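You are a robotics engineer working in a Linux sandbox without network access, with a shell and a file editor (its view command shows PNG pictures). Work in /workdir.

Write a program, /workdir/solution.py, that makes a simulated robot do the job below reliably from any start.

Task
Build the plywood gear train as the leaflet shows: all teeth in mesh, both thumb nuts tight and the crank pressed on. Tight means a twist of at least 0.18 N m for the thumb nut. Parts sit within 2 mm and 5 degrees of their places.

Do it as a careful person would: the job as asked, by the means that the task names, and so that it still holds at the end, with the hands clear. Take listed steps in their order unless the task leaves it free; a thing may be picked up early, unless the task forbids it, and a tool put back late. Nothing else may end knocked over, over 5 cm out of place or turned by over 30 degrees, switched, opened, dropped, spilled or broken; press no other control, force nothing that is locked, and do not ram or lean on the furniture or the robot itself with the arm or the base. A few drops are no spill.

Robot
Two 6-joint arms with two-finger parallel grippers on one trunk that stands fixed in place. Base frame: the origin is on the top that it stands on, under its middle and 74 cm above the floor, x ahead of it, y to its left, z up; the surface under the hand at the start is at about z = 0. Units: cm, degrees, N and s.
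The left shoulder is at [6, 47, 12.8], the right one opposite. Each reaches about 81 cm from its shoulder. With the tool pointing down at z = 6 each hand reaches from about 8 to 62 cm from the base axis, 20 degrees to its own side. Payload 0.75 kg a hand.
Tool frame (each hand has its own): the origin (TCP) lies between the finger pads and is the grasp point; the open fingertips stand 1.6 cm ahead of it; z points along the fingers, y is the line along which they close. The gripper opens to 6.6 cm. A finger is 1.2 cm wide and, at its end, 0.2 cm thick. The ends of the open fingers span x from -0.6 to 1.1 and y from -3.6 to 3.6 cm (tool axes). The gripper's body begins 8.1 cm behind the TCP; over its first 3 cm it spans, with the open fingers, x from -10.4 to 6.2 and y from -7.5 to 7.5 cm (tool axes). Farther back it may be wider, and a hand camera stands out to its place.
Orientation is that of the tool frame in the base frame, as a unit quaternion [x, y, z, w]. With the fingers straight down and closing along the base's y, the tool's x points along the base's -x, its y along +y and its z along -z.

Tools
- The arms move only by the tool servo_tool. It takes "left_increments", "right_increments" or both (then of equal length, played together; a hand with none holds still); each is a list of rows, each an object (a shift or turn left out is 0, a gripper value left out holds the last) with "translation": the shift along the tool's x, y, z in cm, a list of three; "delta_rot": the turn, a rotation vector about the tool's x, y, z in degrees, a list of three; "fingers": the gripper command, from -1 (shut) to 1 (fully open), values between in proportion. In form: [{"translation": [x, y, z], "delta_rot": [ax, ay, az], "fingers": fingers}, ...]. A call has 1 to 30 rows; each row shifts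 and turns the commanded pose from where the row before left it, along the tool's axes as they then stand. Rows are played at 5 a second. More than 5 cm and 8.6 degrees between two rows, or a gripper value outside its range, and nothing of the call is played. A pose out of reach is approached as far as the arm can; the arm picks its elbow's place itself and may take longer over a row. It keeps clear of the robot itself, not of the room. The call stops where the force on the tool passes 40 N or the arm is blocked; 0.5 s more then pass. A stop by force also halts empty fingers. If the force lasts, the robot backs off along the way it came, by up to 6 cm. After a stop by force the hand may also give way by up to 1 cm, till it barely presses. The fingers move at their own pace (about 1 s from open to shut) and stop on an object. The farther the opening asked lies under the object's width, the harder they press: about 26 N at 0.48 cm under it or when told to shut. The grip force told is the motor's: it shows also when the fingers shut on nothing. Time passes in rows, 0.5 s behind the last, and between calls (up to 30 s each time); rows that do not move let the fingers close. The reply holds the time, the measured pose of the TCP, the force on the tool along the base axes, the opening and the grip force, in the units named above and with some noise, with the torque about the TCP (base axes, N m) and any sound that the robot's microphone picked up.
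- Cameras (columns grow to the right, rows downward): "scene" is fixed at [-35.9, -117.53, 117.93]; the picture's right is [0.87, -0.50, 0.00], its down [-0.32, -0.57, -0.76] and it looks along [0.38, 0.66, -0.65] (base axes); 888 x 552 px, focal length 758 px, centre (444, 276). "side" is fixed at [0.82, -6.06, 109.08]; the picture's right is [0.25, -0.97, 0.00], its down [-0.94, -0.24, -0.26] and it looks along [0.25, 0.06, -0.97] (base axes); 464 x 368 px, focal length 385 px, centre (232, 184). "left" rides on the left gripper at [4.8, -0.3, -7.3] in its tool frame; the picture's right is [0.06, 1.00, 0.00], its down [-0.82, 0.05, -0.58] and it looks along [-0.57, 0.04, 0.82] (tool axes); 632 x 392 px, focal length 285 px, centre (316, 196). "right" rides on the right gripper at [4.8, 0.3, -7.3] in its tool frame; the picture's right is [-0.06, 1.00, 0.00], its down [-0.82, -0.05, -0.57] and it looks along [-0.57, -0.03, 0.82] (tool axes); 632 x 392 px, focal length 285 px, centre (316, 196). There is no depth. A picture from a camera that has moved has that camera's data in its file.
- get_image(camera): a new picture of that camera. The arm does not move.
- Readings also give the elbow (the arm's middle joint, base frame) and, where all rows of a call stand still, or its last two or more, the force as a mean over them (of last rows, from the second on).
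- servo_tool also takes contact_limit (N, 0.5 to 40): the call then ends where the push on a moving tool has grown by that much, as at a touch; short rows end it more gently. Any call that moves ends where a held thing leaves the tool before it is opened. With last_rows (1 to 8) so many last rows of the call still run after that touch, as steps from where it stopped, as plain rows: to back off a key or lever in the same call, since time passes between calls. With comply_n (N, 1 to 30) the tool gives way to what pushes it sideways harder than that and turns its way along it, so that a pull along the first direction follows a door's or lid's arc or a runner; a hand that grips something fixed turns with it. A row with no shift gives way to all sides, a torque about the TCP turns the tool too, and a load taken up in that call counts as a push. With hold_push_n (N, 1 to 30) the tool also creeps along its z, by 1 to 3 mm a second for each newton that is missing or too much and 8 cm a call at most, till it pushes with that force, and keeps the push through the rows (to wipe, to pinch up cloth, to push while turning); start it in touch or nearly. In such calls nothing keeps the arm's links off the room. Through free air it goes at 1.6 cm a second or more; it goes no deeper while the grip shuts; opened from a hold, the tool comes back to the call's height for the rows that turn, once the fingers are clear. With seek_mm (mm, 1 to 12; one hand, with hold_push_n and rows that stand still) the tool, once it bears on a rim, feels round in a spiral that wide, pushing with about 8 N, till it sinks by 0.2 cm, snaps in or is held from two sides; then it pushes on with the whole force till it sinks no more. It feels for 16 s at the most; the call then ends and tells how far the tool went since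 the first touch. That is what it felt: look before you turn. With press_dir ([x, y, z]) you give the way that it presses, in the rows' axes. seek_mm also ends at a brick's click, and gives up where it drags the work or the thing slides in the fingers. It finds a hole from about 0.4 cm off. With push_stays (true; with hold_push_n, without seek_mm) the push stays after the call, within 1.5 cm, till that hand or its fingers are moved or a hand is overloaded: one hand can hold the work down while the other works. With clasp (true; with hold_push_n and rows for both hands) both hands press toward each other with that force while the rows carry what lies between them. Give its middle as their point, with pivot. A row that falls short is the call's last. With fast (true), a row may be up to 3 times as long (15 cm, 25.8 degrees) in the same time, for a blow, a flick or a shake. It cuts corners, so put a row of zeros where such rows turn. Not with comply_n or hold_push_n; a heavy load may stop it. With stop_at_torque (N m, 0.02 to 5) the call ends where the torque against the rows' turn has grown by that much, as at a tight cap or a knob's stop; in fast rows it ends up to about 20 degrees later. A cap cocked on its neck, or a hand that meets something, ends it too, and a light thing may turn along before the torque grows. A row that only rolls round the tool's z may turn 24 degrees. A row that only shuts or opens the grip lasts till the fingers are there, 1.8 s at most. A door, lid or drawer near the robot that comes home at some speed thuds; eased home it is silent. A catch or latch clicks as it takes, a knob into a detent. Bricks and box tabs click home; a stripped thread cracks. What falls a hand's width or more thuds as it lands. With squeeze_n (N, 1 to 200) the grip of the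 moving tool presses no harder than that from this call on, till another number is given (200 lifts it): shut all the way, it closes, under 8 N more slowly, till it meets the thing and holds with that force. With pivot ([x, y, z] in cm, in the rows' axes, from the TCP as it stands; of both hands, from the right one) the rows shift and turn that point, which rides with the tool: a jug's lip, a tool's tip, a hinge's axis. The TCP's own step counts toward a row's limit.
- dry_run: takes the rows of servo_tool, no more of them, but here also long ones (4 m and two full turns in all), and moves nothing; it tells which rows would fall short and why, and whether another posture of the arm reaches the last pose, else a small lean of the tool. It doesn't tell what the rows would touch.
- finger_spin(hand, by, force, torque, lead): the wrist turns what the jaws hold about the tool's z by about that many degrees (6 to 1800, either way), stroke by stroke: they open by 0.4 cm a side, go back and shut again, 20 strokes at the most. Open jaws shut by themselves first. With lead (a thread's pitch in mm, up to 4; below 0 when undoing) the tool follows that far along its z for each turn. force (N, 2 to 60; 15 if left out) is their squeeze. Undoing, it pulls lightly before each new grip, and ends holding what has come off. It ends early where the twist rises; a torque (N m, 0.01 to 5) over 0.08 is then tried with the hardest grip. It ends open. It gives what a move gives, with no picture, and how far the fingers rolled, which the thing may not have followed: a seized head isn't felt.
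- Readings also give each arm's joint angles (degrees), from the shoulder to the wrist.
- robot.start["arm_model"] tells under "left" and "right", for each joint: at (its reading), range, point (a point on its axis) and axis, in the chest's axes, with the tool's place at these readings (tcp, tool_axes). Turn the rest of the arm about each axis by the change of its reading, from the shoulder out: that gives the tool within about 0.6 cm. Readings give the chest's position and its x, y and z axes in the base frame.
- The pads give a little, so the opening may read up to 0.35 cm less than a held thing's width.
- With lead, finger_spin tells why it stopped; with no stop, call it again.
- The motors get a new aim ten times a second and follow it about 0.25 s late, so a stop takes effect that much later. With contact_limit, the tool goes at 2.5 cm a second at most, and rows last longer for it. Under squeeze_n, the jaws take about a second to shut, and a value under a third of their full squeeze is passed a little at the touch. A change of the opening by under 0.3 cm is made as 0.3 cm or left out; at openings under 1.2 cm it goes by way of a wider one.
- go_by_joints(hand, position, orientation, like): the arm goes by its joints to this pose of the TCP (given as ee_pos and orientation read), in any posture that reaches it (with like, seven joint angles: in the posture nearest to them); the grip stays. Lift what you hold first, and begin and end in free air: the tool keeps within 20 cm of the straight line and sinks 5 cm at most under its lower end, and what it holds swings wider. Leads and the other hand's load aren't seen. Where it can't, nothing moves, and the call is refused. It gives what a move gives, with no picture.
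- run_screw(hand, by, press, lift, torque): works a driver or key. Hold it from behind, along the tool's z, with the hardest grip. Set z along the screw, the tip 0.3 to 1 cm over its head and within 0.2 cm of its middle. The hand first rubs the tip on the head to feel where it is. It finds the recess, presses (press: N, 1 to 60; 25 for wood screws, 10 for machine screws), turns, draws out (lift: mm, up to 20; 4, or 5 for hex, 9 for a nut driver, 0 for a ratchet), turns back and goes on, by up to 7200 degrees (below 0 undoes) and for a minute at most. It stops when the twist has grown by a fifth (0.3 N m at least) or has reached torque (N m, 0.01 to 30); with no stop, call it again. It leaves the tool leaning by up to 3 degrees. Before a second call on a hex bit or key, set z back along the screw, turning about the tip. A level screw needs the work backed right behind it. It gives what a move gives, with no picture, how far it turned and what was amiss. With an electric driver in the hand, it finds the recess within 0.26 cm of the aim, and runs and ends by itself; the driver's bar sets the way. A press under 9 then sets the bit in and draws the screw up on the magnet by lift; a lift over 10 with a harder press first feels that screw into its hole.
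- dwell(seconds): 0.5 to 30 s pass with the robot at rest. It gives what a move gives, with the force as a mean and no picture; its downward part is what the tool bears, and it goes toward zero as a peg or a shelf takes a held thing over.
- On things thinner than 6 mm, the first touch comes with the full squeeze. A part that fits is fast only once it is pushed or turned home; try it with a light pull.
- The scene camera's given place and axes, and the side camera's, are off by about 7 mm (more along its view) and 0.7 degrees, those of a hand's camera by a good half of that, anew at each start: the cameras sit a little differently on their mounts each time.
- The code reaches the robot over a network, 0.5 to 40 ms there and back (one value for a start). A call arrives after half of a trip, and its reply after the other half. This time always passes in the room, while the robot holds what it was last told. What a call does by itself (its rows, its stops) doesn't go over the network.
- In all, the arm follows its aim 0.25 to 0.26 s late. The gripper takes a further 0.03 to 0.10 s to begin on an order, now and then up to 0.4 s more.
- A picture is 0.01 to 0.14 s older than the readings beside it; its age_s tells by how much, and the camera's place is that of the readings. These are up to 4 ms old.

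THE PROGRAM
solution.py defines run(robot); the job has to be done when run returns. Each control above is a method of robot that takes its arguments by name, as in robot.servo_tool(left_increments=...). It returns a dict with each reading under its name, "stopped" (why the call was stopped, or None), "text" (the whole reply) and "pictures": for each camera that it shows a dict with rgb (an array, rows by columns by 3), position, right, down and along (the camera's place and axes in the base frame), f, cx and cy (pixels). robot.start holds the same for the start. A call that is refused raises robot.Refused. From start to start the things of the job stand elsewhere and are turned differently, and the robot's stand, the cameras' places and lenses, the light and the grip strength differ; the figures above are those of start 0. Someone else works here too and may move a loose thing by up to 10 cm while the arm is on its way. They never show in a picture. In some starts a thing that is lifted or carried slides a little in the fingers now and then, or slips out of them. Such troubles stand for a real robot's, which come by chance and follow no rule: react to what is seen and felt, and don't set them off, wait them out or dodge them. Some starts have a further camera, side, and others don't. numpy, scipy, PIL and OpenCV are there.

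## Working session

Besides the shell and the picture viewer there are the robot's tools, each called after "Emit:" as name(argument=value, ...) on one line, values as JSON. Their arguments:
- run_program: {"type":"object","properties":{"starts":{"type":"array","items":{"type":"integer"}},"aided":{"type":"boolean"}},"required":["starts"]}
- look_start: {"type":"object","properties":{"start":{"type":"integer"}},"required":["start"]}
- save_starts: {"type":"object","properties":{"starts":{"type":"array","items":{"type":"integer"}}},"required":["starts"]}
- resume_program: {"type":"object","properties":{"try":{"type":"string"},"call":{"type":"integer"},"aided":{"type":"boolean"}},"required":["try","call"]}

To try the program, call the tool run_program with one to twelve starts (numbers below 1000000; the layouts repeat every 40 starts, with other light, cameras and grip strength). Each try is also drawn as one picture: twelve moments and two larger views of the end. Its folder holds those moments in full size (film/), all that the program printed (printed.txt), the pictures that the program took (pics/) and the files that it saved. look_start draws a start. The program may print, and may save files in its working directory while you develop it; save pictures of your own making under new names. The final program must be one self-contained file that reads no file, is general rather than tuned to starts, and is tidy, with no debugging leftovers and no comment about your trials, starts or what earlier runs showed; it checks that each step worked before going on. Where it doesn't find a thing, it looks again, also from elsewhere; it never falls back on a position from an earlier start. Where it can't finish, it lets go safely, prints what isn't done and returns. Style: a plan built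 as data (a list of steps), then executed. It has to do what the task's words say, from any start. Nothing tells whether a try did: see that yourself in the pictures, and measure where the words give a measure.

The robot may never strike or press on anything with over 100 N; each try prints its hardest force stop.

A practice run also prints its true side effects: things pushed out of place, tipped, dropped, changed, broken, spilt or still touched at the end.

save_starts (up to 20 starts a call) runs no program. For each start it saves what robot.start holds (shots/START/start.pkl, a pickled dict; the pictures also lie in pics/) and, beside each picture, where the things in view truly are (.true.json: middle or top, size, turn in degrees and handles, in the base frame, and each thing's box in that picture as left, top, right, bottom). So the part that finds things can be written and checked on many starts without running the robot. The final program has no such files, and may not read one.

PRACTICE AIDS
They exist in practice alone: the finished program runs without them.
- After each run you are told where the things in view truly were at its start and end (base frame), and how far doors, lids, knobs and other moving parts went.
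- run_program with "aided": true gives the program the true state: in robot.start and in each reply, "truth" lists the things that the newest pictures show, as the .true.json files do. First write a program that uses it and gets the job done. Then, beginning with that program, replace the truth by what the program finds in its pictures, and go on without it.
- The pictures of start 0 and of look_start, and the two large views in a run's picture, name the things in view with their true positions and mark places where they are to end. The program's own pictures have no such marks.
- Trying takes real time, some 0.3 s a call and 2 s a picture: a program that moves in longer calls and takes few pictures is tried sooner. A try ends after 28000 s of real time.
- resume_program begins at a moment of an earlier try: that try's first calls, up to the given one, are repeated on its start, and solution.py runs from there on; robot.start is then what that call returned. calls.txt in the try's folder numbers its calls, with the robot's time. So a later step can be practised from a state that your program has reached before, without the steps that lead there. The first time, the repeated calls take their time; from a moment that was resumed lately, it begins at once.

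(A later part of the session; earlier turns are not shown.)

```bash
cd /workdir; cat src/p0_geometry.py src/p1_vision.py
```

```text
"""Builds the plywood gear train as its leaflet shows. Units: cm, degrees, N.

The hand cameras find the plate and the parts by fitting their outlines. The same fits tell how far each
hand truly lies from its reading. Each step of PLAN takes one part, puts it on its peg and is checked by eye.
"""
import copy
from dataclasses import dataclass, replace
from functools import cached_property
from itertools import product

import cv2
import numpy as np
from scipy.linalg import block_diag
from scipy.spatial.transform import Rotation

cv2.setNumThreads(1)


class Trouble(Exception):
    """Something did not work as it should have."""


# ---------------------------------------------------------------- geometry

X, Y, Z = np.eye(3)
DOWN = np.diag([-1.0, 1.0, -1.0])


def rot(vector):
    """Rotation matrix of a rotation vector in radians."""
    return cv2.Rodrigues(np.asarray(vector, float))[0]


def rotvec(matrix):
    """Rotation vector of a rotation matrix, in radians."""
    return Rotation.from_matrix(matrix).as_rotvec()


def turn(axis, degrees):
    return rot(np.asarray(axis) * np.radians(degrees))


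def frame(place=(0, 0, 0), axes=None):
    pose = np.eye(4)
    pose[:3, 3] = place
    if axes is not None:
        pose[:3, :3] = axes
    return pose


def spun(pose, degrees):
    return pose @ frame(axes=turn(Z, degrees))


def shifted(pose, shift):
    return frame(pose[:3, 3] + shift, pose[:3, :3])


def levelled(pose):
    return frame(pose[:3, 3], turn(Z, heading(pose[:3, 0])))


def inv(pose):
    return np.linalg.inv(pose)


def carry(pose, points):
    return np.asarray(points, float) @ pose[:3, :3].T + pose[:3, 3]


def length(vector):
    return float(np.linalg.norm(vector))


def unit(vectors):
    vectors = np.asarray(vectors, float)
    return vectors / (np.linalg.norm(vectors, axis=-1, keepdims=True) + 1e-12)


def cross(a, b):
    return a[..., [1, 2, 0]] * b[..., [2, 0, 1]] - a[..., [2, 0, 1]] * b[..., [1, 2, 0]]


def wrap(angle, period=360.0):
    return (angle + period / 2) % period - period / 2


def heading(vector):
    return np.degrees(np.arctan2(vector[1], vector[0]))


def angle_between(a, b):
    return np.degrees(np.arccos(np.clip(a @ b, -1, 1)))


def radial(angles):
    return np.stack([np.cos(angles), np.sin(angles), np.zeros_like(angles)], -1)


def difference(pose, other):
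    """Shift and rotation vector that lead from other to pose."""
    return np.r_[pose[:3, 3] - other[:3, 3], rotvec(pose[:3, :3] @ other[:3, :3].T)]


def nudged(pose, step):
    return frame(pose[:3, 3] + step[:3], rot(step[3:6]) @ pose[:3, :3])


def apart(pose, other):
    """Distance and angle between two poses."""
    step = difference(pose, other)
    return length(step[:3]), np.degrees(length(step[3:]))


def attitude(yaw, tilt=0.0):
    """Axes of a tool that points down; with tilt its fingers point forward, away from its camera."""
    return turn(Z, yaw) @ turn(Y, -tilt) @ DOWN
HOOK = []  # DEV
def DEBUG(*a): [h(*a) for h in HOOK]  # DEV
LOGS = []  # DEV
def LOG(*a): [h(*a) for h in LOGS]  # DEV
from p0_geometry import *

# ---------------------------------------------------------------- solids

# Ranges of hue (degrees), saturation and value, with the table top as white and value 1.
COLOURS = {
    "plate": ((36, 75), (0.11, 0.36), (0.65, 9)),
    "wood": ((28, 40), (0.36, 0.60), (0.55, 9)),
    "knob": ((26, 44), (0.22, 0.56), (0.55, 9)),
    "bridge": ((30, 46), (0.28, 0.52), (0.95, 9)),
    "burnt": ((15, 38), (0.42, 1.1), (0.08, 0.80)),
    "brown": ((15, 30), (0.48, 0.72), (0.30, 1.6)),
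    "orange": ((17, 31), (0.68, 1.1), (0.45, 9)),
    "yellow": ((38, 58), (0.52, 1.1), (0.40, 9)),
    "brass": ((37, 68), (0.44, 1.1), (0.35, 9)),
    "green": ((75, 135), (0.28, 1.1), (0.25, 9)),
    "blue": ((195, 235), (0.35, 1.1), (0.25, 9)),
    "red": ((-12, 12), (0.45, 1.1), (0.35, 9)),
    "black": ((-999, 999), (-1, 0.40), (-1, 0.52)),
    "table": ((-999, 999), (-1, 0.14), (0.45, 1.5)),
    "paper": ((-999, 999), (-1, 0.12), (1.3, 9)),
}
# Edges that are told by contrast alone: the inner side is the brighter one, or either is.
BRIGHTER, EITHER = "brighter", "either"
EDGE_TYPES = list(COLOURS) + [BRIGHTER, EITHER]


def likeness(hsv, colour):
    """How well white-balanced HSV values suit a colour, from 0 to 1."""
    hue = np.where(hsv[..., 0] > 300, hsv[..., 0] - 360, hsv[..., 0])
    result = 1.0
    for values, (low, high), soft in zip((hue, hsv[..., 1], hsv[..., 2]), COLOURS[colour], (6, 0.1, 0.2)):
        result = result * np.clip(np.minimum(values - low, high - values) / soft + 0.7, 0, 1)
    return result


def slab(values, target, low, high):
    """The stretch of the lines from values to target that lies between low and high."""
    ends = (np.array([[low], [high]]) - values) / (target - values + 1e-9)
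    return np.maximum(ends.min(0), 0.0), np.minimum(ends.max(0), 1.0)


def bore_edge(middle, radius):
    out = radial(np.linspace(0, 2 * np.pi, 28, endpoint=False))
    return middle + radius * out, cross(Z, out), -out, EITHER


class Solid:
    """A piece of a body. For hiding and touching it counts as an upright cylinder, or as its box if it has one.

    Its method edges(eye) yields points, tangents, outward directions and the type of each edge seen from eye."""

    pose, box, radius, span = np.eye(4), None, 0.0, (0.0, 0.0)

    def hides(self, points, eye, margin):
        start, stop = slab(points[:, 2], eye[2], self.span[0] + 0.03, self.span[1] - 0.03)
        if self.box is None:
            ray = (eye - points)[:, :2]
            nearest = np.clip(-np.sum(points[:, :2] * ray, 1) / (np.sum(ray * ray, 1) + 1e-9), start, stop)
            gap = np.linalg.norm(points[:, :2] + nearest[:, None] * ray, axis=1)
            return (start < stop) & (gap < self.radius + margin)
        for k in (0, 1):
            first, last = slab(points[:, k], eye[k], self.box[0, k] - margin, self.box[1, k] + margin)
            start, stop = np.maximum(start, first), np.minimum(stop, last)
        return start < stop

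    def room(self, points):
        """How clear of the solid the points are. A hand keeps its height well, so room above counts fourfold."""
        if self.box is None:
            beside = np.hypot(points[:, 0], points[:, 1]) - self.radius
        else:
            beside = np.maximum(self.box[0] - points[:, :2], points[:, :2] - self.box[1]).max(1)
        return np.maximum(beside, np.maximum(4 * (points[:, 2] - self.span[1]), self.span[0] - points[:, 2]))


class Lathe(Solid):
    """A convex turned solid; its profile lists (radius, height) from the bottom up."""

    def __init__(self, profile, colour, at=(0, 0), bore=0.0, top=None):
        self.profile, self.colour, self.bore, self.top = np.array(profile, float), colour, bore, top
        self.pose = frame((*at, 0))
        self.radius = self.profile[:, 0].max()
        self.span = self.profile[0, 1], self.profile[-1, 1]
        self.points = self.radius * radial(np.radians(np.arange(0, 360, 30)))

    def edges(self, eye):
        rise = np.diff(self.profile, axis=0)
        normals = np.vstack([[0, -1], unit(np.c_[rise[:, 1], -rise[:, 0]]), [0, 1]])
        for i, (radius, height) in enumerate(self.profile):
            out = radial(np.linspace(0, 2 * np.pi, int(16 + 24 * radius), endpoint=False))
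            points, along = radius * out + height * Z, cross(Z, out)
            below, above = (n[0] * out + n[1] * Z for n in normals[i:i + 2])
            sees_below, sees_above = (np.sum(n * (eye - points), 1) > 0 for n in (below, above))
            rim = sees_below != sees_above
            yield points[rim], along[rim], (below + above)[rim], self.colour
            if self.top and i == len(rise):
                crease = sees_below & sees_above
                yield points[crease], along[crease], out[crease], self.top
        distance, bearing = np.hypot(*eye[:2]) + 1e-9, np.arctan2(eye[1], eye[0])
        for (radius, height), (wider, higher), (n_out, n_up) in zip(self.profile, rise, normals[1:]):
            cosine = (radius - n_up * (eye[2] - height) / n_out) / distance
            if abs(cosine) < 1:
                count = max(1, int(higher / 0.16))
                share = ((np.arange(count) + 0.5) / count)[:, None]
                for out in radial(bearing + np.arccos(cosine) * np.array([-1, 1])):
                    along = np.tile(wider * out + higher * Z, (count, 1))
                    yield radius * out + height * Z + share * along, along, np.tile(out, (count, 1)), self.colour
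        if self.bore and not self.span[0] < eye[2] < self.span[1]:
            yield bore_edge((0, 0, self.span[int(eye[2] > self.span[1])]), self.bore)


class Prism(Solid):
    """A flat solid; its outline runs anticlockwise and its bores are (x, y, radius)."""

    def __init__(self, outline, span, colour, side, bores=(), spacing=0.3, crease=None, rounding=0.0):
        outline = np.c_[np.array(outline, float), np.zeros(len(outline))]
        self.span, self.colour, self.side, self.bores = span, colour, side, bores
        self.crease, self.rounding = crease, rounding
        self.radius = np.linalg.norm(outline, axis=1).max()
        if not 0.9 < np.ptp(outline[:, 0]) / np.ptp(outline[:, 1]) < 1.1:
            self.box = np.array([outline.min(0)[:2], outline.max(0)[:2]])
        points, along = [], []
        for a, b in zip(outline, np.roll(outline, -1, axis=0)):
            count = max(1, int(length(b - a) / spacing))
            points += [a + (b - a) * (k + 0.5) / count for k in range(count)]
            along += [unit(b - a)] * count
        self.points, self.along = np.array(points), np.array(along)
        self.out = cross(self.along, Z)

    def edges(self, eye):
        if self.span[0] < eye[2] < self.span[1]:
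            return
        up = Z if eye[2] > self.span[1] else -Z
        near, far = self.span[::-1] if eye[2] > self.span[1] else self.span
        front = np.sum(self.out * (eye - self.points), 1) > 0
        for chosen, height, face, colour in ((~front, near, up, self.colour), (front, far, -up, self.side)):
            points, along, out = self.points[chosen] + height * Z, self.along[chosen], self.out[chosen]
            if self.rounding:
                normal = unit(cross(along, eye - points))
                normal *= np.sign(np.sum(normal * (out + face), 1))[:, None]
                points = points + self.rounding * (normal - out - face)
            yield points, along, out + face, colour
        if self.crease:
            yield self.points[front] + near * Z, self.along[front], self.out[front], self.crease
        for x, y, radius in self.bores:
            yield bore_edge((x, y, near), radius)


class Lines(Solid):
    """Bare edges, each given as (start, end, outward direction, number of points)."""

    def __init__(self, lines, colour):
        self.lines, self.colour = lines, colour

    def edges(self, eye):
        for start, end, out, count in self.lines:
            points = np.linspace(start, end, count + 2)[1:-1]
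            yield points, np.tile(end - start, (count, 1)), np.tile(out, (count, 1)), self.colour


def placed(body, pose):
    return [(solid, pose @ solid.pose) for solid in body]


def hidden(points, eye, solids, margin):
    """For each placed solid, which of the points it hides from the eye."""
    backs = [inv(pose) for _, pose in solids]
    return np.array([solid.hides(carry(back, points), carry(back, eye), margin)
                     for (solid, _), back in zip(solids, backs)], bool).reshape(len(solids), len(points))


# ---------------------------------------------------------------- pictures

def balanced(rgb, white):
    """A white-balanced picture. Channels that are overexposed are made up as they are on pale wood."""
    red, green, blue = cv2.split(rgb.astype(np.float32) / np.float32(white))
    lost = np.clip((rgb.astype(np.float32) - 245) / 8, 0, 1)
    green += lost[..., 1] * np.maximum(1.19 * blue - green, 0) * (blue < green)
    red += lost[..., 0] * np.maximum(1.08 * green - red, 0)
    return cv2.GaussianBlur(cv2.merge([red, green, blue]), (0, 0), 0.6)


class View:
    """A white-balanced picture. Its pose places the camera in the frame that the fits use."""

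    def __init__(self, picture, white, pose):
        self.rgb = balanced(picture["rgb"], white)
        self.f, self.centre = picture["f"], np.array([picture["cx"], picture["cy"]]) - 0.5
        self.pose = pose
        self.clear = np.zeros(self.rgb.shape[:2], np.uint8)
        self.clear[2:-2, 2:-2] = 1

    @property
    def eye(self):
        return self.pose[:3, 3]

    def seen_from(self, pose):
        other = copy.copy(self)
        other.pose = pose
        return other

    def pixels(self, points):
        local = carry(inv(self.pose), points)
        return self.centre + self.f * local[..., :2] / np.maximum(local[..., 2:], 0.2)

    def on_level(self, pixel, height):
        ray = self.pose[:3, :3] @ np.r_[(pixel - self.centre) / self.f, 1]
        return self.eye + ray * (height - self.eye[2]) / min(ray[2], -0.05)

    def cover(self, points):
        """Leaves out the part of the picture that the hull of the points takes up."""
        hull = cv2.convexHull(np.round(self.pixels(points)).astype(np.int32))
        cv2.fillConvexPoly(self.clear, hull, 0)
        cv2.polylines(self.clear, [hull], True, 0, 2)

    def shows(self, pixels):
        spots = np.clip(np.round(pixels).astype(int), 0, np.array(self.clear.shape[::-1]) - 1)
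        return self.clear[spots[..., 1], spots[..., 0]] > 0

    def colours(self, pixels):
        pixels = np.float32(pixels)
        return cv2.remap(self.rgb, pixels[..., 0], pixels[..., 1], cv2.INTER_LINEAR, borderMode=cv2.BORDER_REPLICATE)

    def vote(self, points, colour):
        """For a grid of points: up to 0.6 where it has the colour, down to -0.4 where not, 0 where unseen."""
        pixels = self.pixels(points)
        return (likeness(cv2.cvtColor(self.colours(pixels), cv2.COLOR_RGB2HSV), colour) - 0.4) * self.shows(pixels)

    def blobs(self, colour):
        """Middle pixel and area of each patch of a colour."""
        mask = np.uint8(likeness(cv2.cvtColor(self.rgb, cv2.COLOR_RGB2HSV), colour) > 0.5)
        mask = cv2.morphologyEx(mask, cv2.MORPH_CLOSE, np.ones((3, 3), np.uint8)) & self.clear
        mask = cv2.morphologyEx(mask, cv2.MORPH_OPEN, np.ones((2, 2), np.uint8))
        _, _, stats, middles = cv2.connectedComponentsWithStats(mask)
        return [(middle - 0.5, area) for middle, area in zip(middles[1:], stats[1:, 4]) if area > 12]

    def edge_strength(self, pixels, normals, types, reach):
        """Along each normal: how much each offset looks like an edge of its type, and where that edge is."""
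        offsets = np.arange(-reach - 3, reach + 4)
        spots = pixels[:, None] + offsets[None, :, None] * normals[:, None]
        rgb = self.colours(spots)
        hsv, light = cv2.cvtColor(rgb, cv2.COLOR_RGB2HSV), rgb.mean(2)
        slope = np.linalg.norm(rgb[:, 2:] - rgb[:, :-2], axis=2)
        before, peak, after = slope[:, 1:-3], slope[:, 2:-2], slope[:, 3:-1]
        inner, outer = slice(1, -5), slice(5, -1)
        suits = np.ones_like(peak)
        for index in np.unique(types):
            rows, name = types == index, EDGE_TYPES[index]
            if name in COLOURS:
                like = likeness(hsv[rows], name)
                inside = np.maximum(like[:, inner], like[:, :-6])
                suits[rows] = inside * (1 - 0.75 * np.minimum(like[:, outer], like[:, 6:]))
            elif name == BRIGHTER:
                suits[rows] = np.clip(4 * (light[rows, inner] / (light[rows, outer] + 0.02) - 1.03), 0, 1)
        contrast = peak / (light[:, 3:-3] + 0.25)
        clear = self.shows(spots)
        strength = suits * contrast / (contrast + 0.15) * (contrast > 0.04) * (clear[:, inner] & clear[:, outer])
        strength *= (peak >= before) & (peak > after) & (peak >= 0.8 * np.maximum(slope[:, :-4], slope[:, 4:]))
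        shift = np.clip(0.5 * (after - before) / (2 * peak - before - after + 1e-6), -0.5, 0.5)
        return strength, offsets[3:-3] + shift

    def outline(self, solids, blockers):
        """The visible edge points of placed solids, their outward normals and types, and whose they are."""
        chunks = [np.zeros((0, 11))]
        for owner, (solid, pose) in enumerate(solids):
            for points, along, out, name in solid.edges(carry(inv(pose), self.eye)):
                if name is None:
                    continue
                tags = np.tile([EDGE_TYPES.index(name), owner], (len(points), 1))
                chunks.append(np.hstack([carry(pose, points), along @ pose[:3, :3].T, out @ pose[:3, :3].T, tags]))
        table = np.vstack(chunks)
        table = table[self.shows(self.pixels(table[:, :3]))]
        starts = table[:, :3] + 0.12 * unit(self.eye - table[:, :3])
        others = table[:, 10] != np.arange(len(solids))[:, None]
        behind = np.vstack([hidden(starts, self.eye, solids, 0.05) & others, hidden(starts, self.eye, blockers, 0.15)])
        table = table[~behind.any(0)]
        normals = unit(cross(table[:, 3:6], table[:, :3] - self.eye))
        normals *= np.sign(np.sum(normals * table[:, 6:9], 1))[:, None]
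        return table[:, :3], normals, table[:, 9].astype(int), table[:, 10].astype(int)


class Fit:
    """Fits the pose of a model to the edges in a view.

    The model is a list of (body, pose in the model, spins): a body that spins may turn about its own z.
    slack is how far the guess may be off: three shifts in cm and three turns in degrees.
    support is the share of the visible outline that lies on edges, count the number of its points that do."""

    def __init__(self, view, model, guess, slack, reaches=(12, 6, 3), blockers=()):
        self.view, self.model, self.pose, self.blockers = view, model, guess, blockers
        self.spins, self.covariance = np.zeros(len(model)), np.eye(6)
        slack = np.r_[slack[:3], np.radians([*slack[3:], *(4 if spins else 0.001 for _, _, spins in model)])]
        for reach in reaches:
            self.improve(guess, slack, reach)

    def improve(self, guess, slack, reach):
        view = self.view
        poses = [spun(self.pose @ pose, np.degrees(spin)) for (_, pose, _), spin in zip(self.model, self.spins)]
        solids = [item for (body, _, _), pose in zip(self.model, poses) for item in placed(body, pose)]
        points, normals, types, owners = view.outline(solids, self.blockers)
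        self.support, self.count = 0.0, 0
        if len(points) < 8:
            return
        owners = np.array([k for k, (body, _, _) in enumerate(self.model) for _ in body])[owners]
        rows, across = np.arange(len(points)), (normals @ view.pose[:3, :3])[:, :2]
        scale = view.f / carry(inv(view.pose), points)[:, 2] / np.linalg.norm(across, axis=1)
        pixels, across = view.pixels(points), unit(across)
        strength, offsets = view.edge_strength(pixels, across, types, reach)
        jacobian, axes = np.zeros((len(points), len(slack))), np.array(poses)[owners]
        jacobian[:, :3], jacobian[:, 3:6] = normals, cross(points - self.pose[:3, 3], normals)
        jacobian[rows, 6 + owners] = np.sum(cross(axes[:, :3, 2], points - axes[:, :3, 3]) * normals, 1)
        jacobian *= scale[:, None]
        drift, step = np.r_[difference(self.pose, guess), self.spins], np.zeros(len(slack))
        for width in np.geomspace(0.7 * reach, max(0.18 * reach, 0.6), 6):
            votes = strength * np.exp(-0.5 * ((offsets - (jacobian @ step)[:, None]) / width) ** 2)
            best = votes.argmax(1)
            weighted = jacobian.T * votes[rows, best] / max(width, 1.0) ** 2
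            information = weighted @ jacobian + np.diag(slack ** -2.0)
            step = np.linalg.solve(information, weighted @ offsets[rows, best] - drift / slack ** 2)
        self.pose, self.spins = nudged(self.pose, step), self.spins + step[6:]
        self.covariance = np.linalg.inv(information)[:6, :6]
        hits = (strength[rows, best] > 0.12) & (np.abs(offsets[rows, best] - jacobian @ step) < 1.2)
        self.count, self.support = int(hits.sum()), float(hits.mean())
        self.debug = pixels + across * (jacobian @ step)[:, None], hits  # DEV


def fit_body(view, body, guess, slack, reaches=(12, 6, 3), blockers=()):
    return Fit(view, [(body, np.eye(4), False)], guess, slack, reaches, blockers)


def find_patch(views, colour, level, depth, width):
    """The level rectangle that best covers a colour and has none of it just before it, or None."""
    along, across = np.meshgrid(np.arange(0, 66, 0.5), np.arange(-55, 55, 0.5), indexing="ij")
    grid = np.stack([along, across, np.full_like(along, level)], -1)
    rows, columns = int(2 * depth), int(2 * width)
    kernel = np.vstack([-np.ones((6, columns)), np.ones((rows, columns)), np.zeros((6, columns))])
    best, found = 0.15 * rows * columns, None
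    for yaw in range(-21, 22, 3):
        points = grid @ turn(Z, yaw).T
        votes = np.float32(np.clip(sum(view.vote(points, colour) for view in views), -0.5, 1))
        scores = cv2.filter2D(votes, -1, kernel, borderType=cv2.BORDER_CONSTANT)
        if scores.max() > best:
            best, found = scores.max(), frame(points.reshape(-1, 3)[scores.argmax()], turn(Z, yaw))
    return found
```

```bash
cd /workdir; cat src/p2_kit.py src/p3_arm.py
```

```text
from p1_vision import *

# ---------------------------------------------------------------- the kit

# The plate's frame lies on its top at the middle axle, x away from the robot. Pegs are (x, y, height of the tip).
PLATE_TOP = 1.8
AXLES = {"left axle": (0, 6.0, 5.1), "middle axle": (0, 0, 5.1), "right axle": (0, -5.6, 5.1),
         "front axle": (-5.889, 2.6, 2.6)}
STUDS = {"left stud": (0, 11.7, 5.7), "right stud": (0, -10.7, 5.7)}
PEGS = {**AXLES, **STUDS, "shaft": (-5.889, 2.6, 4.3), "studs": (0, 0.5, 5.7)}


def rod(radius, low, high, colour, **more):
    return Lathe([(radius, low), (radius, high)], colour, **more)


def block(x_range, y_range, z_range, colour=None, **more):
    (near, far), (right, left) = x_range, y_range
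    return Prism([(near, right), (far, right), (far, left), (near, left)], z_range, colour, None, **more)


def half_round(x, y, radius, facing):
    return list((x, y) + radius * radial(np.radians(facing + np.linspace(-90, 90, 7)))[:, :2])


def wheel(teeth, span, colour, crease, **more):
    flank = [(0.2 * teeth - 0.47, 0.30), (0.2 * teeth, 0.285), (0.2 * teeth + 0.38, 0.10)]
    tooth = [(radius, -half, 0) for radius, half in flank] + [(radius, half, 0) for radius, half in flank[::-1]]
    outline = [(turn(Z, 360 * k / teeth) @ corner)[:2] for k in range(teeth) for corner in tooth]
    return Prism(outline, span, colour, "burnt", crease=crease, **more)


def double_gear(colour):
    return [wheel(20, (0, 0.6), colour, colour), wheel(10, (0.6, 1.8), BRIGHTER, colour, bores=[(0, 0, 0.415)])]


def tube(height, bore, colour):
    return [rod(1.0, 0, height, colour, bore=bore, top=BRIGHTER)]


def bridge_body():
    corners = [(0.3 * x, 11.5 * y) + 0.9 * radial(np.radians(start + np.linspace(0, 90, 5)))[:, :2]
               for x, y, start in ((1, 1, 0), (-1, 1, 90), (-1, -1, 180), (1, -1, 270))]
    rings = {"yellow": 5.5, "green": -0.5, "red": -6.1}
    bores = [(0, 11.2, 0.32), (0, -11.2, 0.32)] + [(0, y, 0.42) for y in rings.values()]
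    return [Prism(np.vstack(corners), (0, 0.6), "bridge", "burnt", bores=bores, crease="bridge"),
            *(rod(0.93, 0.6, 0.605, colour, at=(0, y)) for colour, y in rings.items())]


def nut_body():
    corners = 1.4 * radial(np.radians(np.arange(0, 360, 30)))[:, :2]
    return [Prism(corners, (0.4, 1.3), "brass", EITHER, bores=[(0, 0, 0.32)], spacing=0.17, crease=EITHER),
            rod(0.6, 0, 0.4, None)]


def crank_body():
    return [rod(1.2, 0, 1.2, "orange", bore=0.61),
            Prism([(0.9, 0.8), (0.9, -0.8), *half_round(2.7, 0, 0.8, 0)], (0, 0.6), "burnt", "burnt", spacing=0.15),
            rod(0.49, 0.6, 1.17, "knob", at=(2.7, 0)),
            Lathe([(0.49, 1.17), (0.8, 1.7), (0.8, 2.77), (0.6, 2.98)], "knob", at=(2.7, 0))]


PLATE = [block((-10.2, 5.19), (-13, 14), (-PLATE_TOP, 0), "plate", rounding=0.2),
         *(Lathe([(0.4, 0), (0.4, tip - 0.32), (0.2, tip)], "wood", at=(x, y)) for x, y, tip in AXLES.values()),
         *(rod(0.29, 0, tip, EITHER, at=(x, y)) for x, y, tip in STUDS.values())]
PLATE_TABS = [block((-4, -1), (-15.8, 16.8), (-PLATE_TOP, -1))]
BRIDGE_REST = [block((-1.5, 1.5), span, (-1.4, top)) for span, top in
               (((-7.5, 7.5), -0.9), ((-7.5, -5.5), 0), ((5.5, 7.5), 0))]
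LEAFLET = [block((0.45 * height, 20), (-22, 22), (0, height + 3)) for height in range(0, 27, 3)]
UPRIGHT = np.eye(4)
FULL_OPENING = 6.6


@dataclass
class Pinch:
    """A way to hold a part."""
    width: float          # between the pads
    heights: tuple        # the lowest and the highest at which they hold it, above its underside
    yaws: tuple = tuple(range(0, 360, 15))  # ways the hand may face that hold it alike
    at: tuple = (0, 0, 0)                   # the middle of the grip, in the part's frame

    @property
    def opening(self):
        """With which the hand comes and goes."""
        return min(self.width + 1.5, FULL_OPENING)


@dataclass(eq=False)
class Kind:
    """A kind of part. Its frame lies on its underside, in its bore."""
    name: str
    body: list
    marks: list                # (colour, point); the first is the middle of the patch by which it is found
    patch: float               # area of that patch, cm2
    pinches: list              # when it is upright
    period: float = 0          # turn after which it looks the same; 0 if it is round
    rests: tuple = (UPRIGHT,)  # ways it may lie on a level top
    fallen: tuple = ()         # pinches when it lies on its side; their yaws count from its bore's direction

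    @property
    def radius(self):
        return max(solid.radius + length(solid.pose[:2, 3]) for solid in self.body)

    @property
    def height(self):
        return max(solid.span[1] for solid in self.body)

    @cached_property
    def points(self):
        return np.vstack([carry(solid.pose, solid.points[::1 + len(solid.points) // 40] + height * Z)
                          for solid in self.body for height in solid.span])


def disc_marks(colour, radius):
    return [(colour, (0, 0, 0.8))] + [(name, distance * out + 0.5 * Z) for out in radial(np.arange(16) * np.pi / 8)
                                      for name, distance in ((colour, radius), ("table", radius + 1.3))]


def on_its_side(radius, roll=0):
    return frame((0, 0, radius), turn(X, 90) @ turn(Z, roll))


def tube_kind(name, height, bore, colour, patch, lowest):
    return Kind(name, tube(height, bore, colour), [(colour, (0, 0, height / 2))], patch, [Pinch(2.0, (lowest, height))])


BY_TEETH, BY_HUB = Pinch(4.55, (0.85, 1.8), tuple(range(0, 360, 36))), Pinch(2.2, (0.85, 1.8))
KINDS = {kind.name: kind for kind in (
    tube_kind("short spacer", 1.1, 0.416, "brown", 3.2, 0.25),
    tube_kind("tall spacer", 2.2, 0.416, "brown", 4.2, 0.7),
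    tube_kind("pillar", 4.1, 0.33, "black", 6.0, 2.95),
    Kind("yellow gear", double_gear("yellow"), disc_marks("yellow", 3.4), 42, [BY_TEETH], 36),
    Kind("green gear", double_gear("green"), disc_marks("green", 3.4), 42, [BY_TEETH], 36),
    Kind("red gear", [wheel(18, (0, 0.6), "red", "red"), rod(1.1, 0.6, 1.8, None, bore=0.415)],
         disc_marks("red", 3.0), 38, [BY_HUB], 20),
    Kind("blue gear", [wheel(14, (0, 0.6), "blue", "blue"), rod(1.1, 0.6, 3.05, None),
                       Lathe([(0.61, 3.05), (0.61, 3.97), (0.43, 4.3)], "wood")],
         disc_marks("blue", 2.2), 22, [replace(BY_HUB, heights=(1.3, 2.8))], 360 / 14),
    Kind("bridge", bridge_body(), [("green", (0, -0.5, 0.6)), ("yellow", (0.65, 5.5, 0.6)), ("red", (0.65, -6.1, 0.6)),
                                   ("bridge", (0, 9, 0.6)), ("bridge", (0, -9, 0.6))], 2.0,
         [Pinch(2.4, (-0.35, 0.6), (yaw,), (0, y, 0)) for yaw in (90, 270) for y in (0, -2.8, 2.8)],
         360, (frame((0, 0, 1.4)),)),
    Kind("thumb nut", nut_body(), [("brass", (0, 0, 1.0))], 6.0, [Pinch(2.75, (0.3, 1.3), tuple(range(15, 360, 30)))], 30),
    Kind("crank", crank_body(), [("orange", (0, 0, 0.6)), ("orange", (-0.8, 0, 0.6)), ("burnt", (1.9, 0, 0.2)),
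                                 ("burnt", (3.1, 0, 0.2)), ("knob", (2.7, 0, 2.7)), ("knob", (2.7, 0, 1.9))], 3.5,
         [Pinch(2.4, (0.2, 1.2), (yaw,)) for yaw in (0, 180)],
         360, (on_its_side(1.2, -8), on_its_side(1.2, 188), UPRIGHT),
         (*(Pinch(4.7, (0.2, 2.0), (yaw,), (1.15, 0, 1.05)) for yaw in (0, 180)),
          *(Pinch(1.2, (0.2, 2.0), (yaw,), (0, 0, 0.6)) for yaw in (90, 270)))),
)}


@dataclass(eq=False)
class Part:
    kind: Kind
    pose: np.ndarray
    trust: float = 0.0

    @property
    def solids(self):
        return placed(self.kind.body, self.pose)

    @property
    def upright(self):
        return self.pose[2, 2] > 0.9
from p2_kit import *

# ---------------------------------------------------------------- the arms

UPPER_ARM, FOREARM, HAND = 30.59, 30.0, 20.0
WORTH_REVERSING = np.radians([0.2, 0.2, 0.25, 0, 0, 0.2])  # least motion for which a joint is turned back
FINGERTIP = np.array([0.28, 0, 1.62])
FINGER_EDGES = (((0.77, 0.22, 1.62), (1.35, 1.39, -1.2), (1, 1, 1), 12),
                ((-0.2, -0.01, 1.62), (-1.75, 0.42, -2.7), (0, -1, 0), 16),
                ((0.77, 0, 1.62), (-0.2, -0.01, 1.62), (0, -1, 0), 6))
FINGER_HULLS = ([(0.77, 0, 1.62), (0.77, 0.22, 1.62), (-0.2, 0, 1.62), (2.0, 2.7, -4.3), (-2.6, 0.65, -5),
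                 (-2, 6, -4.3), (2.0, 0.5, -4.3)],
                [(2.9, 0.5, -4.6), (2.9, 3.2, -4.6), (-2.6, 0.65, -5), (-2, 9, -5)])
FIXTURES = [(rod(radius, 0, height, None), frame((x, y, 0))) for x, y, radius, height in (
    (0, 0, 4.6, 8), (0, 0, 3, 90), (6, 47, 10, 2), (6, -47, 10, 2), (6, 47, 6, 14), (6, -47, 6, 14))]
SHOULDER_ROOM = [(rod(9.6, 3, 12, None), frame((6, y, 0))) for y in (47, -47)]  # which the arms keep clear of


def on_fingers(points, opening):
    """Points given from one pad's plane, for each of the two fingers."""
    return [(np.array(points, float) + (0, opening / 2, 0)) * (1, side, 1) for side in (1, -1)]


def hand_points(opening):
    """Points on the outside of the hand, with room to spare round its body."""
    finger = [(0.28 + x * (0.5 + 0.33 * back), y * (0.25 + 0.45 * back), 1.62 - back)
              for back in (0, 0.8, 1.7, 2.7, 3.8, 5, 6.3) for x in (-1, 0, 1) for y in (0, 1)]
    rail = [(x, y, -7.2) for x in (-3.5, 0, 3.5) for y in np.linspace(-8, 8, 9)]
    housings = [(x, y, z) for x in (-11, -8.5, -6, 5, 6.8) for y in (-3.5, -1.2, 1.2, 3.5) for z in (-7.4, -11.5)]
    wrist = [(x, y, z) for x in (-4, 4) for y in (-4, 4) for z in (-16, -21)]
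    return np.vstack([*on_fingers(finger, opening), rail, housings, wrist])


def camera_pose(picture):
    axes = np.array([picture["right"], picture["down"], picture["along"]]).T
    return frame(picture["position"], Rotation.from_matrix(axes).as_matrix())


class Posture:
    """How an arm stands, elbow up, to hold its tool at a pose."""

    def __init__(self, shoulder, pose):
        tip, pointing = pose[:3, 3], pose[:3, 2]
        wrist = tip - HAND * pointing
        line = wrist - shoulder
        self.span, self.radius = length(line), length(line[:2])
        side = unit(cross(Z, line))
        cosine = (UPPER_ARM ** 2 + self.span ** 2 - FOREARM ** 2) / (2 * UPPER_ARM * self.span)
        elbow = shoulder + UPPER_ARM * rot(-side * np.arccos(min(cosine, 0.999))) @ unit(line)
        forearm = unit(wrist - elbow)
        hinge = unit(cross(forearm, pointing))
        axes = np.array([Z, side, side, forearm, hinge, pointing])
        pivots = np.array([shoulder, shoulder, elbow, wrist, wrist, wrist])
        self.jacobian = np.vstack([cross(axes, tip - pivots).T, axes.T])
        self.wrist_axes = np.array([cross(hinge, pointing), hinge, pointing]).T
        self.bend, self.twist = angle_between(forearm, pointing), angle_between(hinge, side)
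        self.roll = heading(self.wrist_axes.T @ pose[:3, 0])
        # By so much friction holds each joint behind its aim; at the shoulder it grows with the load.
        self.play = np.radians([0.22, 0.13 + 0.0115 * self.radius, 0.5, 0.07, 0.12, 0.27])

    def joint_motion(self, pose, start):
        return np.linalg.solve(self.jacobian, difference(pose, start))

    def possible(self, margin=1.0):
        """Whether the arm can stand so. A plan keeps a margin that is not needed when it is carried out."""
        lengths = self.span - 16, 59.2 - self.span, self.radius - 9
        angles = self.bend - 18, 124 - self.bend, 76 - self.twist, 162 - abs(self.roll)
        return min(lengths) > 0.8 * margin and min(angles) > 5 * margin


class Misreading:
    """Learns how far a hand truly lies from its reading: a Gaussian process over what its camera has told."""

    FIXED = np.r_[[0.4] * 3, np.radians([3] * 3), [0.4] * 3, np.radians(1)]
    LOCAL = np.r_[[0.2] * 3, np.radians([0.6] * 3)]
    NOISE = np.r_[[0.02] * 3, np.radians([0.08, 0.08, 0.3])]

    def __init__(self, shoulder):
        self.shoulder, self.samples = shoulder, []

    def describe(self, pose):
        """What errors fixed in the wrist and in the room do at a pose, and where the pose lies among others."""
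        posture, basis = Posture(self.shoulder, pose), np.zeros((6, 10))
        basis[:3, :3] = basis[3:, 3:6] = posture.wrist_axes
        basis[:3, 6:9], basis[:, 9] = np.eye(3), np.r_[cross(Z, pose[:3, 3] - 30 * X), Z]
        return basis * self.FIXED, np.r_[pose[:3, 3] / 25, pose[:3, 2] / 0.6, posture.roll / 200]

    def kernel(self, some, others):
        (bases, spots), (other_bases, other_spots) = (map(np.array, zip(*items)) for items in (some, others))
        near = np.exp(-0.5 * np.sum((spots[:, None] - other_spots) ** 2, 2))
        return np.vstack(bases) @ np.vstack(other_bases).T + np.kron(near, np.diag(self.LOCAL ** 2))

    def learn(self, reading, true, covariance):
        noise = 2 * covariance + np.diag(self.NOISE ** 2)
        self.samples = self.samples[-60:] + [(self.describe(reading), difference(true, reading), noise)]
        self.known, errors, noises = zip(*self.samples)
        spread = self.kernel(self.known, self.known) + block_diag(*noises)
        self.weights = np.linalg.solve(spread, np.concatenate(errors))

    def at(self, pose):
        return self.kernel([self.describe(pose)], self.known) @ self.weights if self.samples else np.zeros(6)


class Arm:
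    """One arm with its hand and camera. Poses are true ones unless they are called readings."""

    def __init__(self, robot, side):
        self.robot, self.side, self.sign = robot, side, 1 if side == "left" else -1
        self.shoulder = np.array([6, 47 * self.sign, 12.8])
        self.misreading = Misreading(self.shoulder)
        self.heard = ""
        self.note(robot.start)
        self.aim, self.aim_known = self.reading, False  # what the motors were last told
        self.mount = inv(self.reading) @ camera_pose(robot.start["pictures"][side])
        self.white = np.ones(3)
        self.held, self.hold = None, None  # the part in the hand, and its pose in the tool's frame
        self.shunned = []                  # grips that have failed

    def note(self, reply):
        side = self.side
        self.reading = frame(reply[side + "_ee_pos"], Rotation.from_quat(reply[side + "_orientation"]).as_matrix())
        self.opening, self.force = reply[side + "_width"], np.array(reply[side + "_contact_force"])
        self.torque = -np.dot(reply[side + "_moment"], self.reading[:3, 2])
        self.heard += reply.get("heard", "")
        return reply

    @property
    def pose(self):
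        return self.true_pose(self.reading)

    @property
    def posture(self):
        return Posture(self.shoulder, self.reading)

    def true_pose(self, reading):
        return nudged(reading, self.misreading.at(reading))

    def reading_for(self, pose):
        return nudged(pose, -self.misreading.at(nudged(pose, -self.misreading.at(pose))))

    def polar(self, pose):
        """A pose as bearing and distance from the shoulder, height, lean and roll."""
        offset = pose[:3, 3] - self.shoulder
        axes = turn(Z, -heading(offset)) @ pose[:3, :3] @ DOWN
        lean = unit(cross(Z, axes[:, 2])) * np.radians(angle_between(Z, axes[:, 2]))
        return np.r_[heading(offset), length(offset[:2]), offset[2], lean[:2], heading(rot(-lean) @ axes[:, 0])]

    def from_polar(self, values):
        bearing, distance, height, lean_x, lean_y, roll = values
        facing = turn(Z, bearing)
        axes = facing @ rot((lean_x, lean_y, 0)) @ turn(Z, roll) @ DOWN
        return frame(self.shoulder + facing @ (distance, 0, height), axes)

    def route(self, start, goal, step=3.6):
        """The poses on the way from start to goal, swinging about the shoulder, a row apart."""
        a, b = self.polar(start), self.polar(goal)
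        change = np.abs(b - a)
        way = length([np.radians(change[0]) * max(a[1], b[1]), change[1], change[2]])
        turning = length([abs(b[0] + b[5] - a[0] - a[5]), np.degrees(length(change[3:5]))])
        count = int(max(way / step, turning / 6.6, change[0] / 6.6)) + 1
        return [self.from_polar(values) for values in np.linspace(a, b, count + 1)[1:]]

    def play(self, rows, **options):
        """Plays rows. Returns why they were stopped, or None."""
        reply = self.note(self.robot.servo_tool(**{self.side + "_increments": rows}, **options))
        if reply["stopped"] or "hold_push_n" in options or "out of reach" in reply["text"]:
            self.aim, self.aim_known = self.reading, False
        return reply["stopped"]

    def lead(self, aims, step, opening=None):
        """Takes the motors' aim through poses, in rows of at most so many cm."""
        rows = []
        for aim in aims:
            change = difference(aim, self.aim)
            count = int(max(length(change[:3]) / step, np.degrees(length(change[3:])) / min(2.5 * step, 8))) + 1
            for _ in range(count):
                before, self.aim = self.aim, nudged(self.aim, change / count)
                row = inv(before) @ self.aim
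                rows.append({"translation": row[:3, 3].tolist(), "delta_rot": np.degrees(rotvec(row[:3, :3])).tolist()})
        if opening is not None:
            rows[0].update(finger_row(opening))
        for first in range(0, len(rows), 30):
            stopped = self.play(rows[first:first + 30])
            if stopped:
                raise Trouble(f"the {self.side} arm was stopped: {stopped}")

    def move(self, *poses, step=3.6, opening=None):
        """Goes through poses and comes to rest at the last, aiming ahead by what friction holds the joints back."""
        readings, aims = [self.reading], []
        for pose in poses:
            readings += self.route(readings[-1], self.reading_for(pose), step)
        lag = self.posture.joint_motion(self.aim, self.reading)
        for last, reading in zip(readings, readings[1:]):
            posture = Posture(self.shoulder, reading)
            motion = posture.joint_motion(reading, last)
            lag = np.clip(np.where(np.abs(motion) > 0.001, np.sign(motion), lag), -posture.play, posture.play)
            aims.append(nudged(reading, posture.jacobian @ lag))
        self.lead(aims + aims[-1:] * int(step > 1.2), 4.8, opening)
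        if apart(readings[0], readings[-1])[0] > (8 if self.aim_known else 1.8):
            self.aim, self.aim_known = nudged(self.reading, posture.jacobian @ (0.8 * lag)), True

    def shift(self, vector, step=1.0):
        self.move(shifted(self.pose, vector), step=step)

    def roll(self, degrees, per_row=23.0, **options):
        """Turns the last joint alone. Returns why it was stopped, or None."""
        count, self.aim = int(abs(degrees) / per_row) + 1, spun(self.aim, degrees)
        return self.play([{"delta_rot": [0, 0, degrees / count]}] * count, **options)

    def push(self, newtons, **options):
        """Presses straight down."""
        self.play([{}] * 8, hold_push_n=newtons, press_dir=(-self.pose[2, :3]).tolist(), **options)

    def inch(self, pose, point):
        """A slow step that brings a point of the tool to where a pose would put it.

        The big joints have much play. Where one would have to turn back by little, the wrist does its part."""
        posture, goal = self.posture, self.reading_for(pose)
        motion, lag = (posture.joint_motion(other, self.reading) for other in (goal, self.aim))
        used = (motion * lag > 0.4 * np.abs(motion) * posture.play) | (np.abs(motion) >= WORTH_REVERSING)
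        effect = posture.jacobian.copy()
        effect[:3] += cross(effect[3:].T, self.reading[:3, :3] @ point).T
        effect *= np.array([[30], [30], [6], [90], [90], [150]])
        motion, wanted = np.zeros(6), effect @ motion
        motion[used] = np.linalg.lstsq(effect[:, used], wanted, rcond=None)[0]
        way = np.sign(motion) * (np.abs(motion) > 0.0005)
        lag = np.where(way, way * np.clip(way * lag, posture.play, 1.6 * posture.play),
                       np.clip(lag, -1.3 * posture.play, 1.3 * posture.play))
        self.lead([nudged(self.reading, posture.jacobian @ joints) for joints in (lag, lag + motion)], 0.2)

    def error(self, pose, points, upward):
        """How far points that ride with the tool lie from where a pose would put them, with a weight for height."""
        return np.linalg.norm((carry(pose, points) - carry(self.pose, points)) * (1, 1, upward), axis=1).max()

    def settle(self, pose, points, near, tries, upward=0.3):
        """Corrects the hand's pose till the points lie near their places. Returns how far off they stay."""
        if max(np.divide(apart(pose, self.pose), (1.2, 5))) > 1:
            self.move(pose, step=0.6)
        for _ in range(tries):
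            LOG('  settle', round(self.error(pose, points, upward), 3), difference(self.pose, pose) * [1, 1, 1, 57, 57, 57])  # DEV
            if self.error(pose, points, upward) < near:
                break
            self.inch(pose, np.mean(points, axis=0))
        return self.error(pose, points, upward)

    def relax(self):
        """Takes the motors' aim to where the hand is, so that it neither presses nor creeps."""
        self.lead([self.reading], 0.5)

    def set_fingers(self, opening):
        self.play([finger_row(opening)])

    def photograph(self):
        picture = self.robot.get_image(camera=self.side)["pictures"][self.side]
        return Shot(picture, self.reading, self.opening)

    def view_of(self, shot):
        tool = self.true_pose(shot.reading)
        view = View(shot.picture, self.white, tool @ self.mount)
        for hull in FINGER_HULLS:
            for points in on_fingers(hull, shot.opening):
                view.cover(carry(tool, points))
        return view

    def refit_hold(self, shot):
        """Sees how the part lies in the hand, also after it has slid. Returns whether it is there."""
        view, body = self.view_of(shot).seen_from(self.mount), self.held.kind.body
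        fit = fit_body(view, body, self.hold, [0.3, 0.08, 0.25, 1, 3, 3], (16, 8, 4, 3))
        if fit.support < 0.7:
            slides = [frame(FINGERTIP + (x, 0, z), turn(Y, tilt)) @ frame(-FINGERTIP)
                      for x, z, tilt in product((-0.4, 0, 0.4), (0, 0.5), (-12, 0, 12))]
            fits = [fit_body(view, body, slide @ self.hold, [0.3, 0.08, 0.3, 1, 6, 4], (12, 6, 3)) for slide in slides]
            fit = max(fit, *fits, key=lambda other: other.support + 0.08 * (other is fit))
        DEBUG("hold", view, fit, None)  # DEV
        LOG('  hold', fit.count, round(fit.support, 2), difference(fit.pose, self.hold) * [1, 1, 1, 57, 57, 57])  # DEV
        if fit.support > 0.5:
            self.hold = fit.pose
        return fit.support > 0.5

    def calibrate(self, shots):
        """Takes the camera's white from the table top, and its place on the hand from the fingers' edges."""
        table = np.array([[(x, y, 0) for x in range(8, 50)] for y in range(-40, 40)], float)
        greys = []
        for view in map(self.view_of, shots):
            pixels = view.pixels(table)
            greys.append(view.colours(pixels)[view.shows(pixels)])
        self.white = self.white * np.median(np.vstack(greys), axis=0)
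        at_camera, fits = frame(self.mount[:3, 3]), []
        for shot in shots:
            lines = [(start, end, np.multiply(out, (1, side, 1)), count) for *ends, out, count in FINGER_EDGES
                     for (start, end), side in zip(on_fingers(ends, shot.opening), (1, -1))]
            fits.append(Fit(View(shot.picture, self.white, self.mount), [([Lines(lines, "black")], inv(at_camera), False)],
                            at_camera, [0.5, 0.5, 0.5, 0.25, 0.25, 0.25], (40, 22, 10, 4, 3)))
        best = max(fit.support for fit in fits)
        if best < 0.6:
            raise Trouble(f"the {self.side} camera does not show its fingers")
        step = np.median([difference(fit.pose, at_camera) for fit in fits if fit.support > best - 0.1], axis=0)
        self.mount = at_camera @ inv(nudged(at_camera, step)) @ self.mount


@dataclass
class Shot:
    picture: dict
    reading: np.ndarray
    opening: float


def finger_row(opening):
    return {"fingers": float(np.clip(2 * opening / FULL_OPENING - 1, -1, 1))}
```

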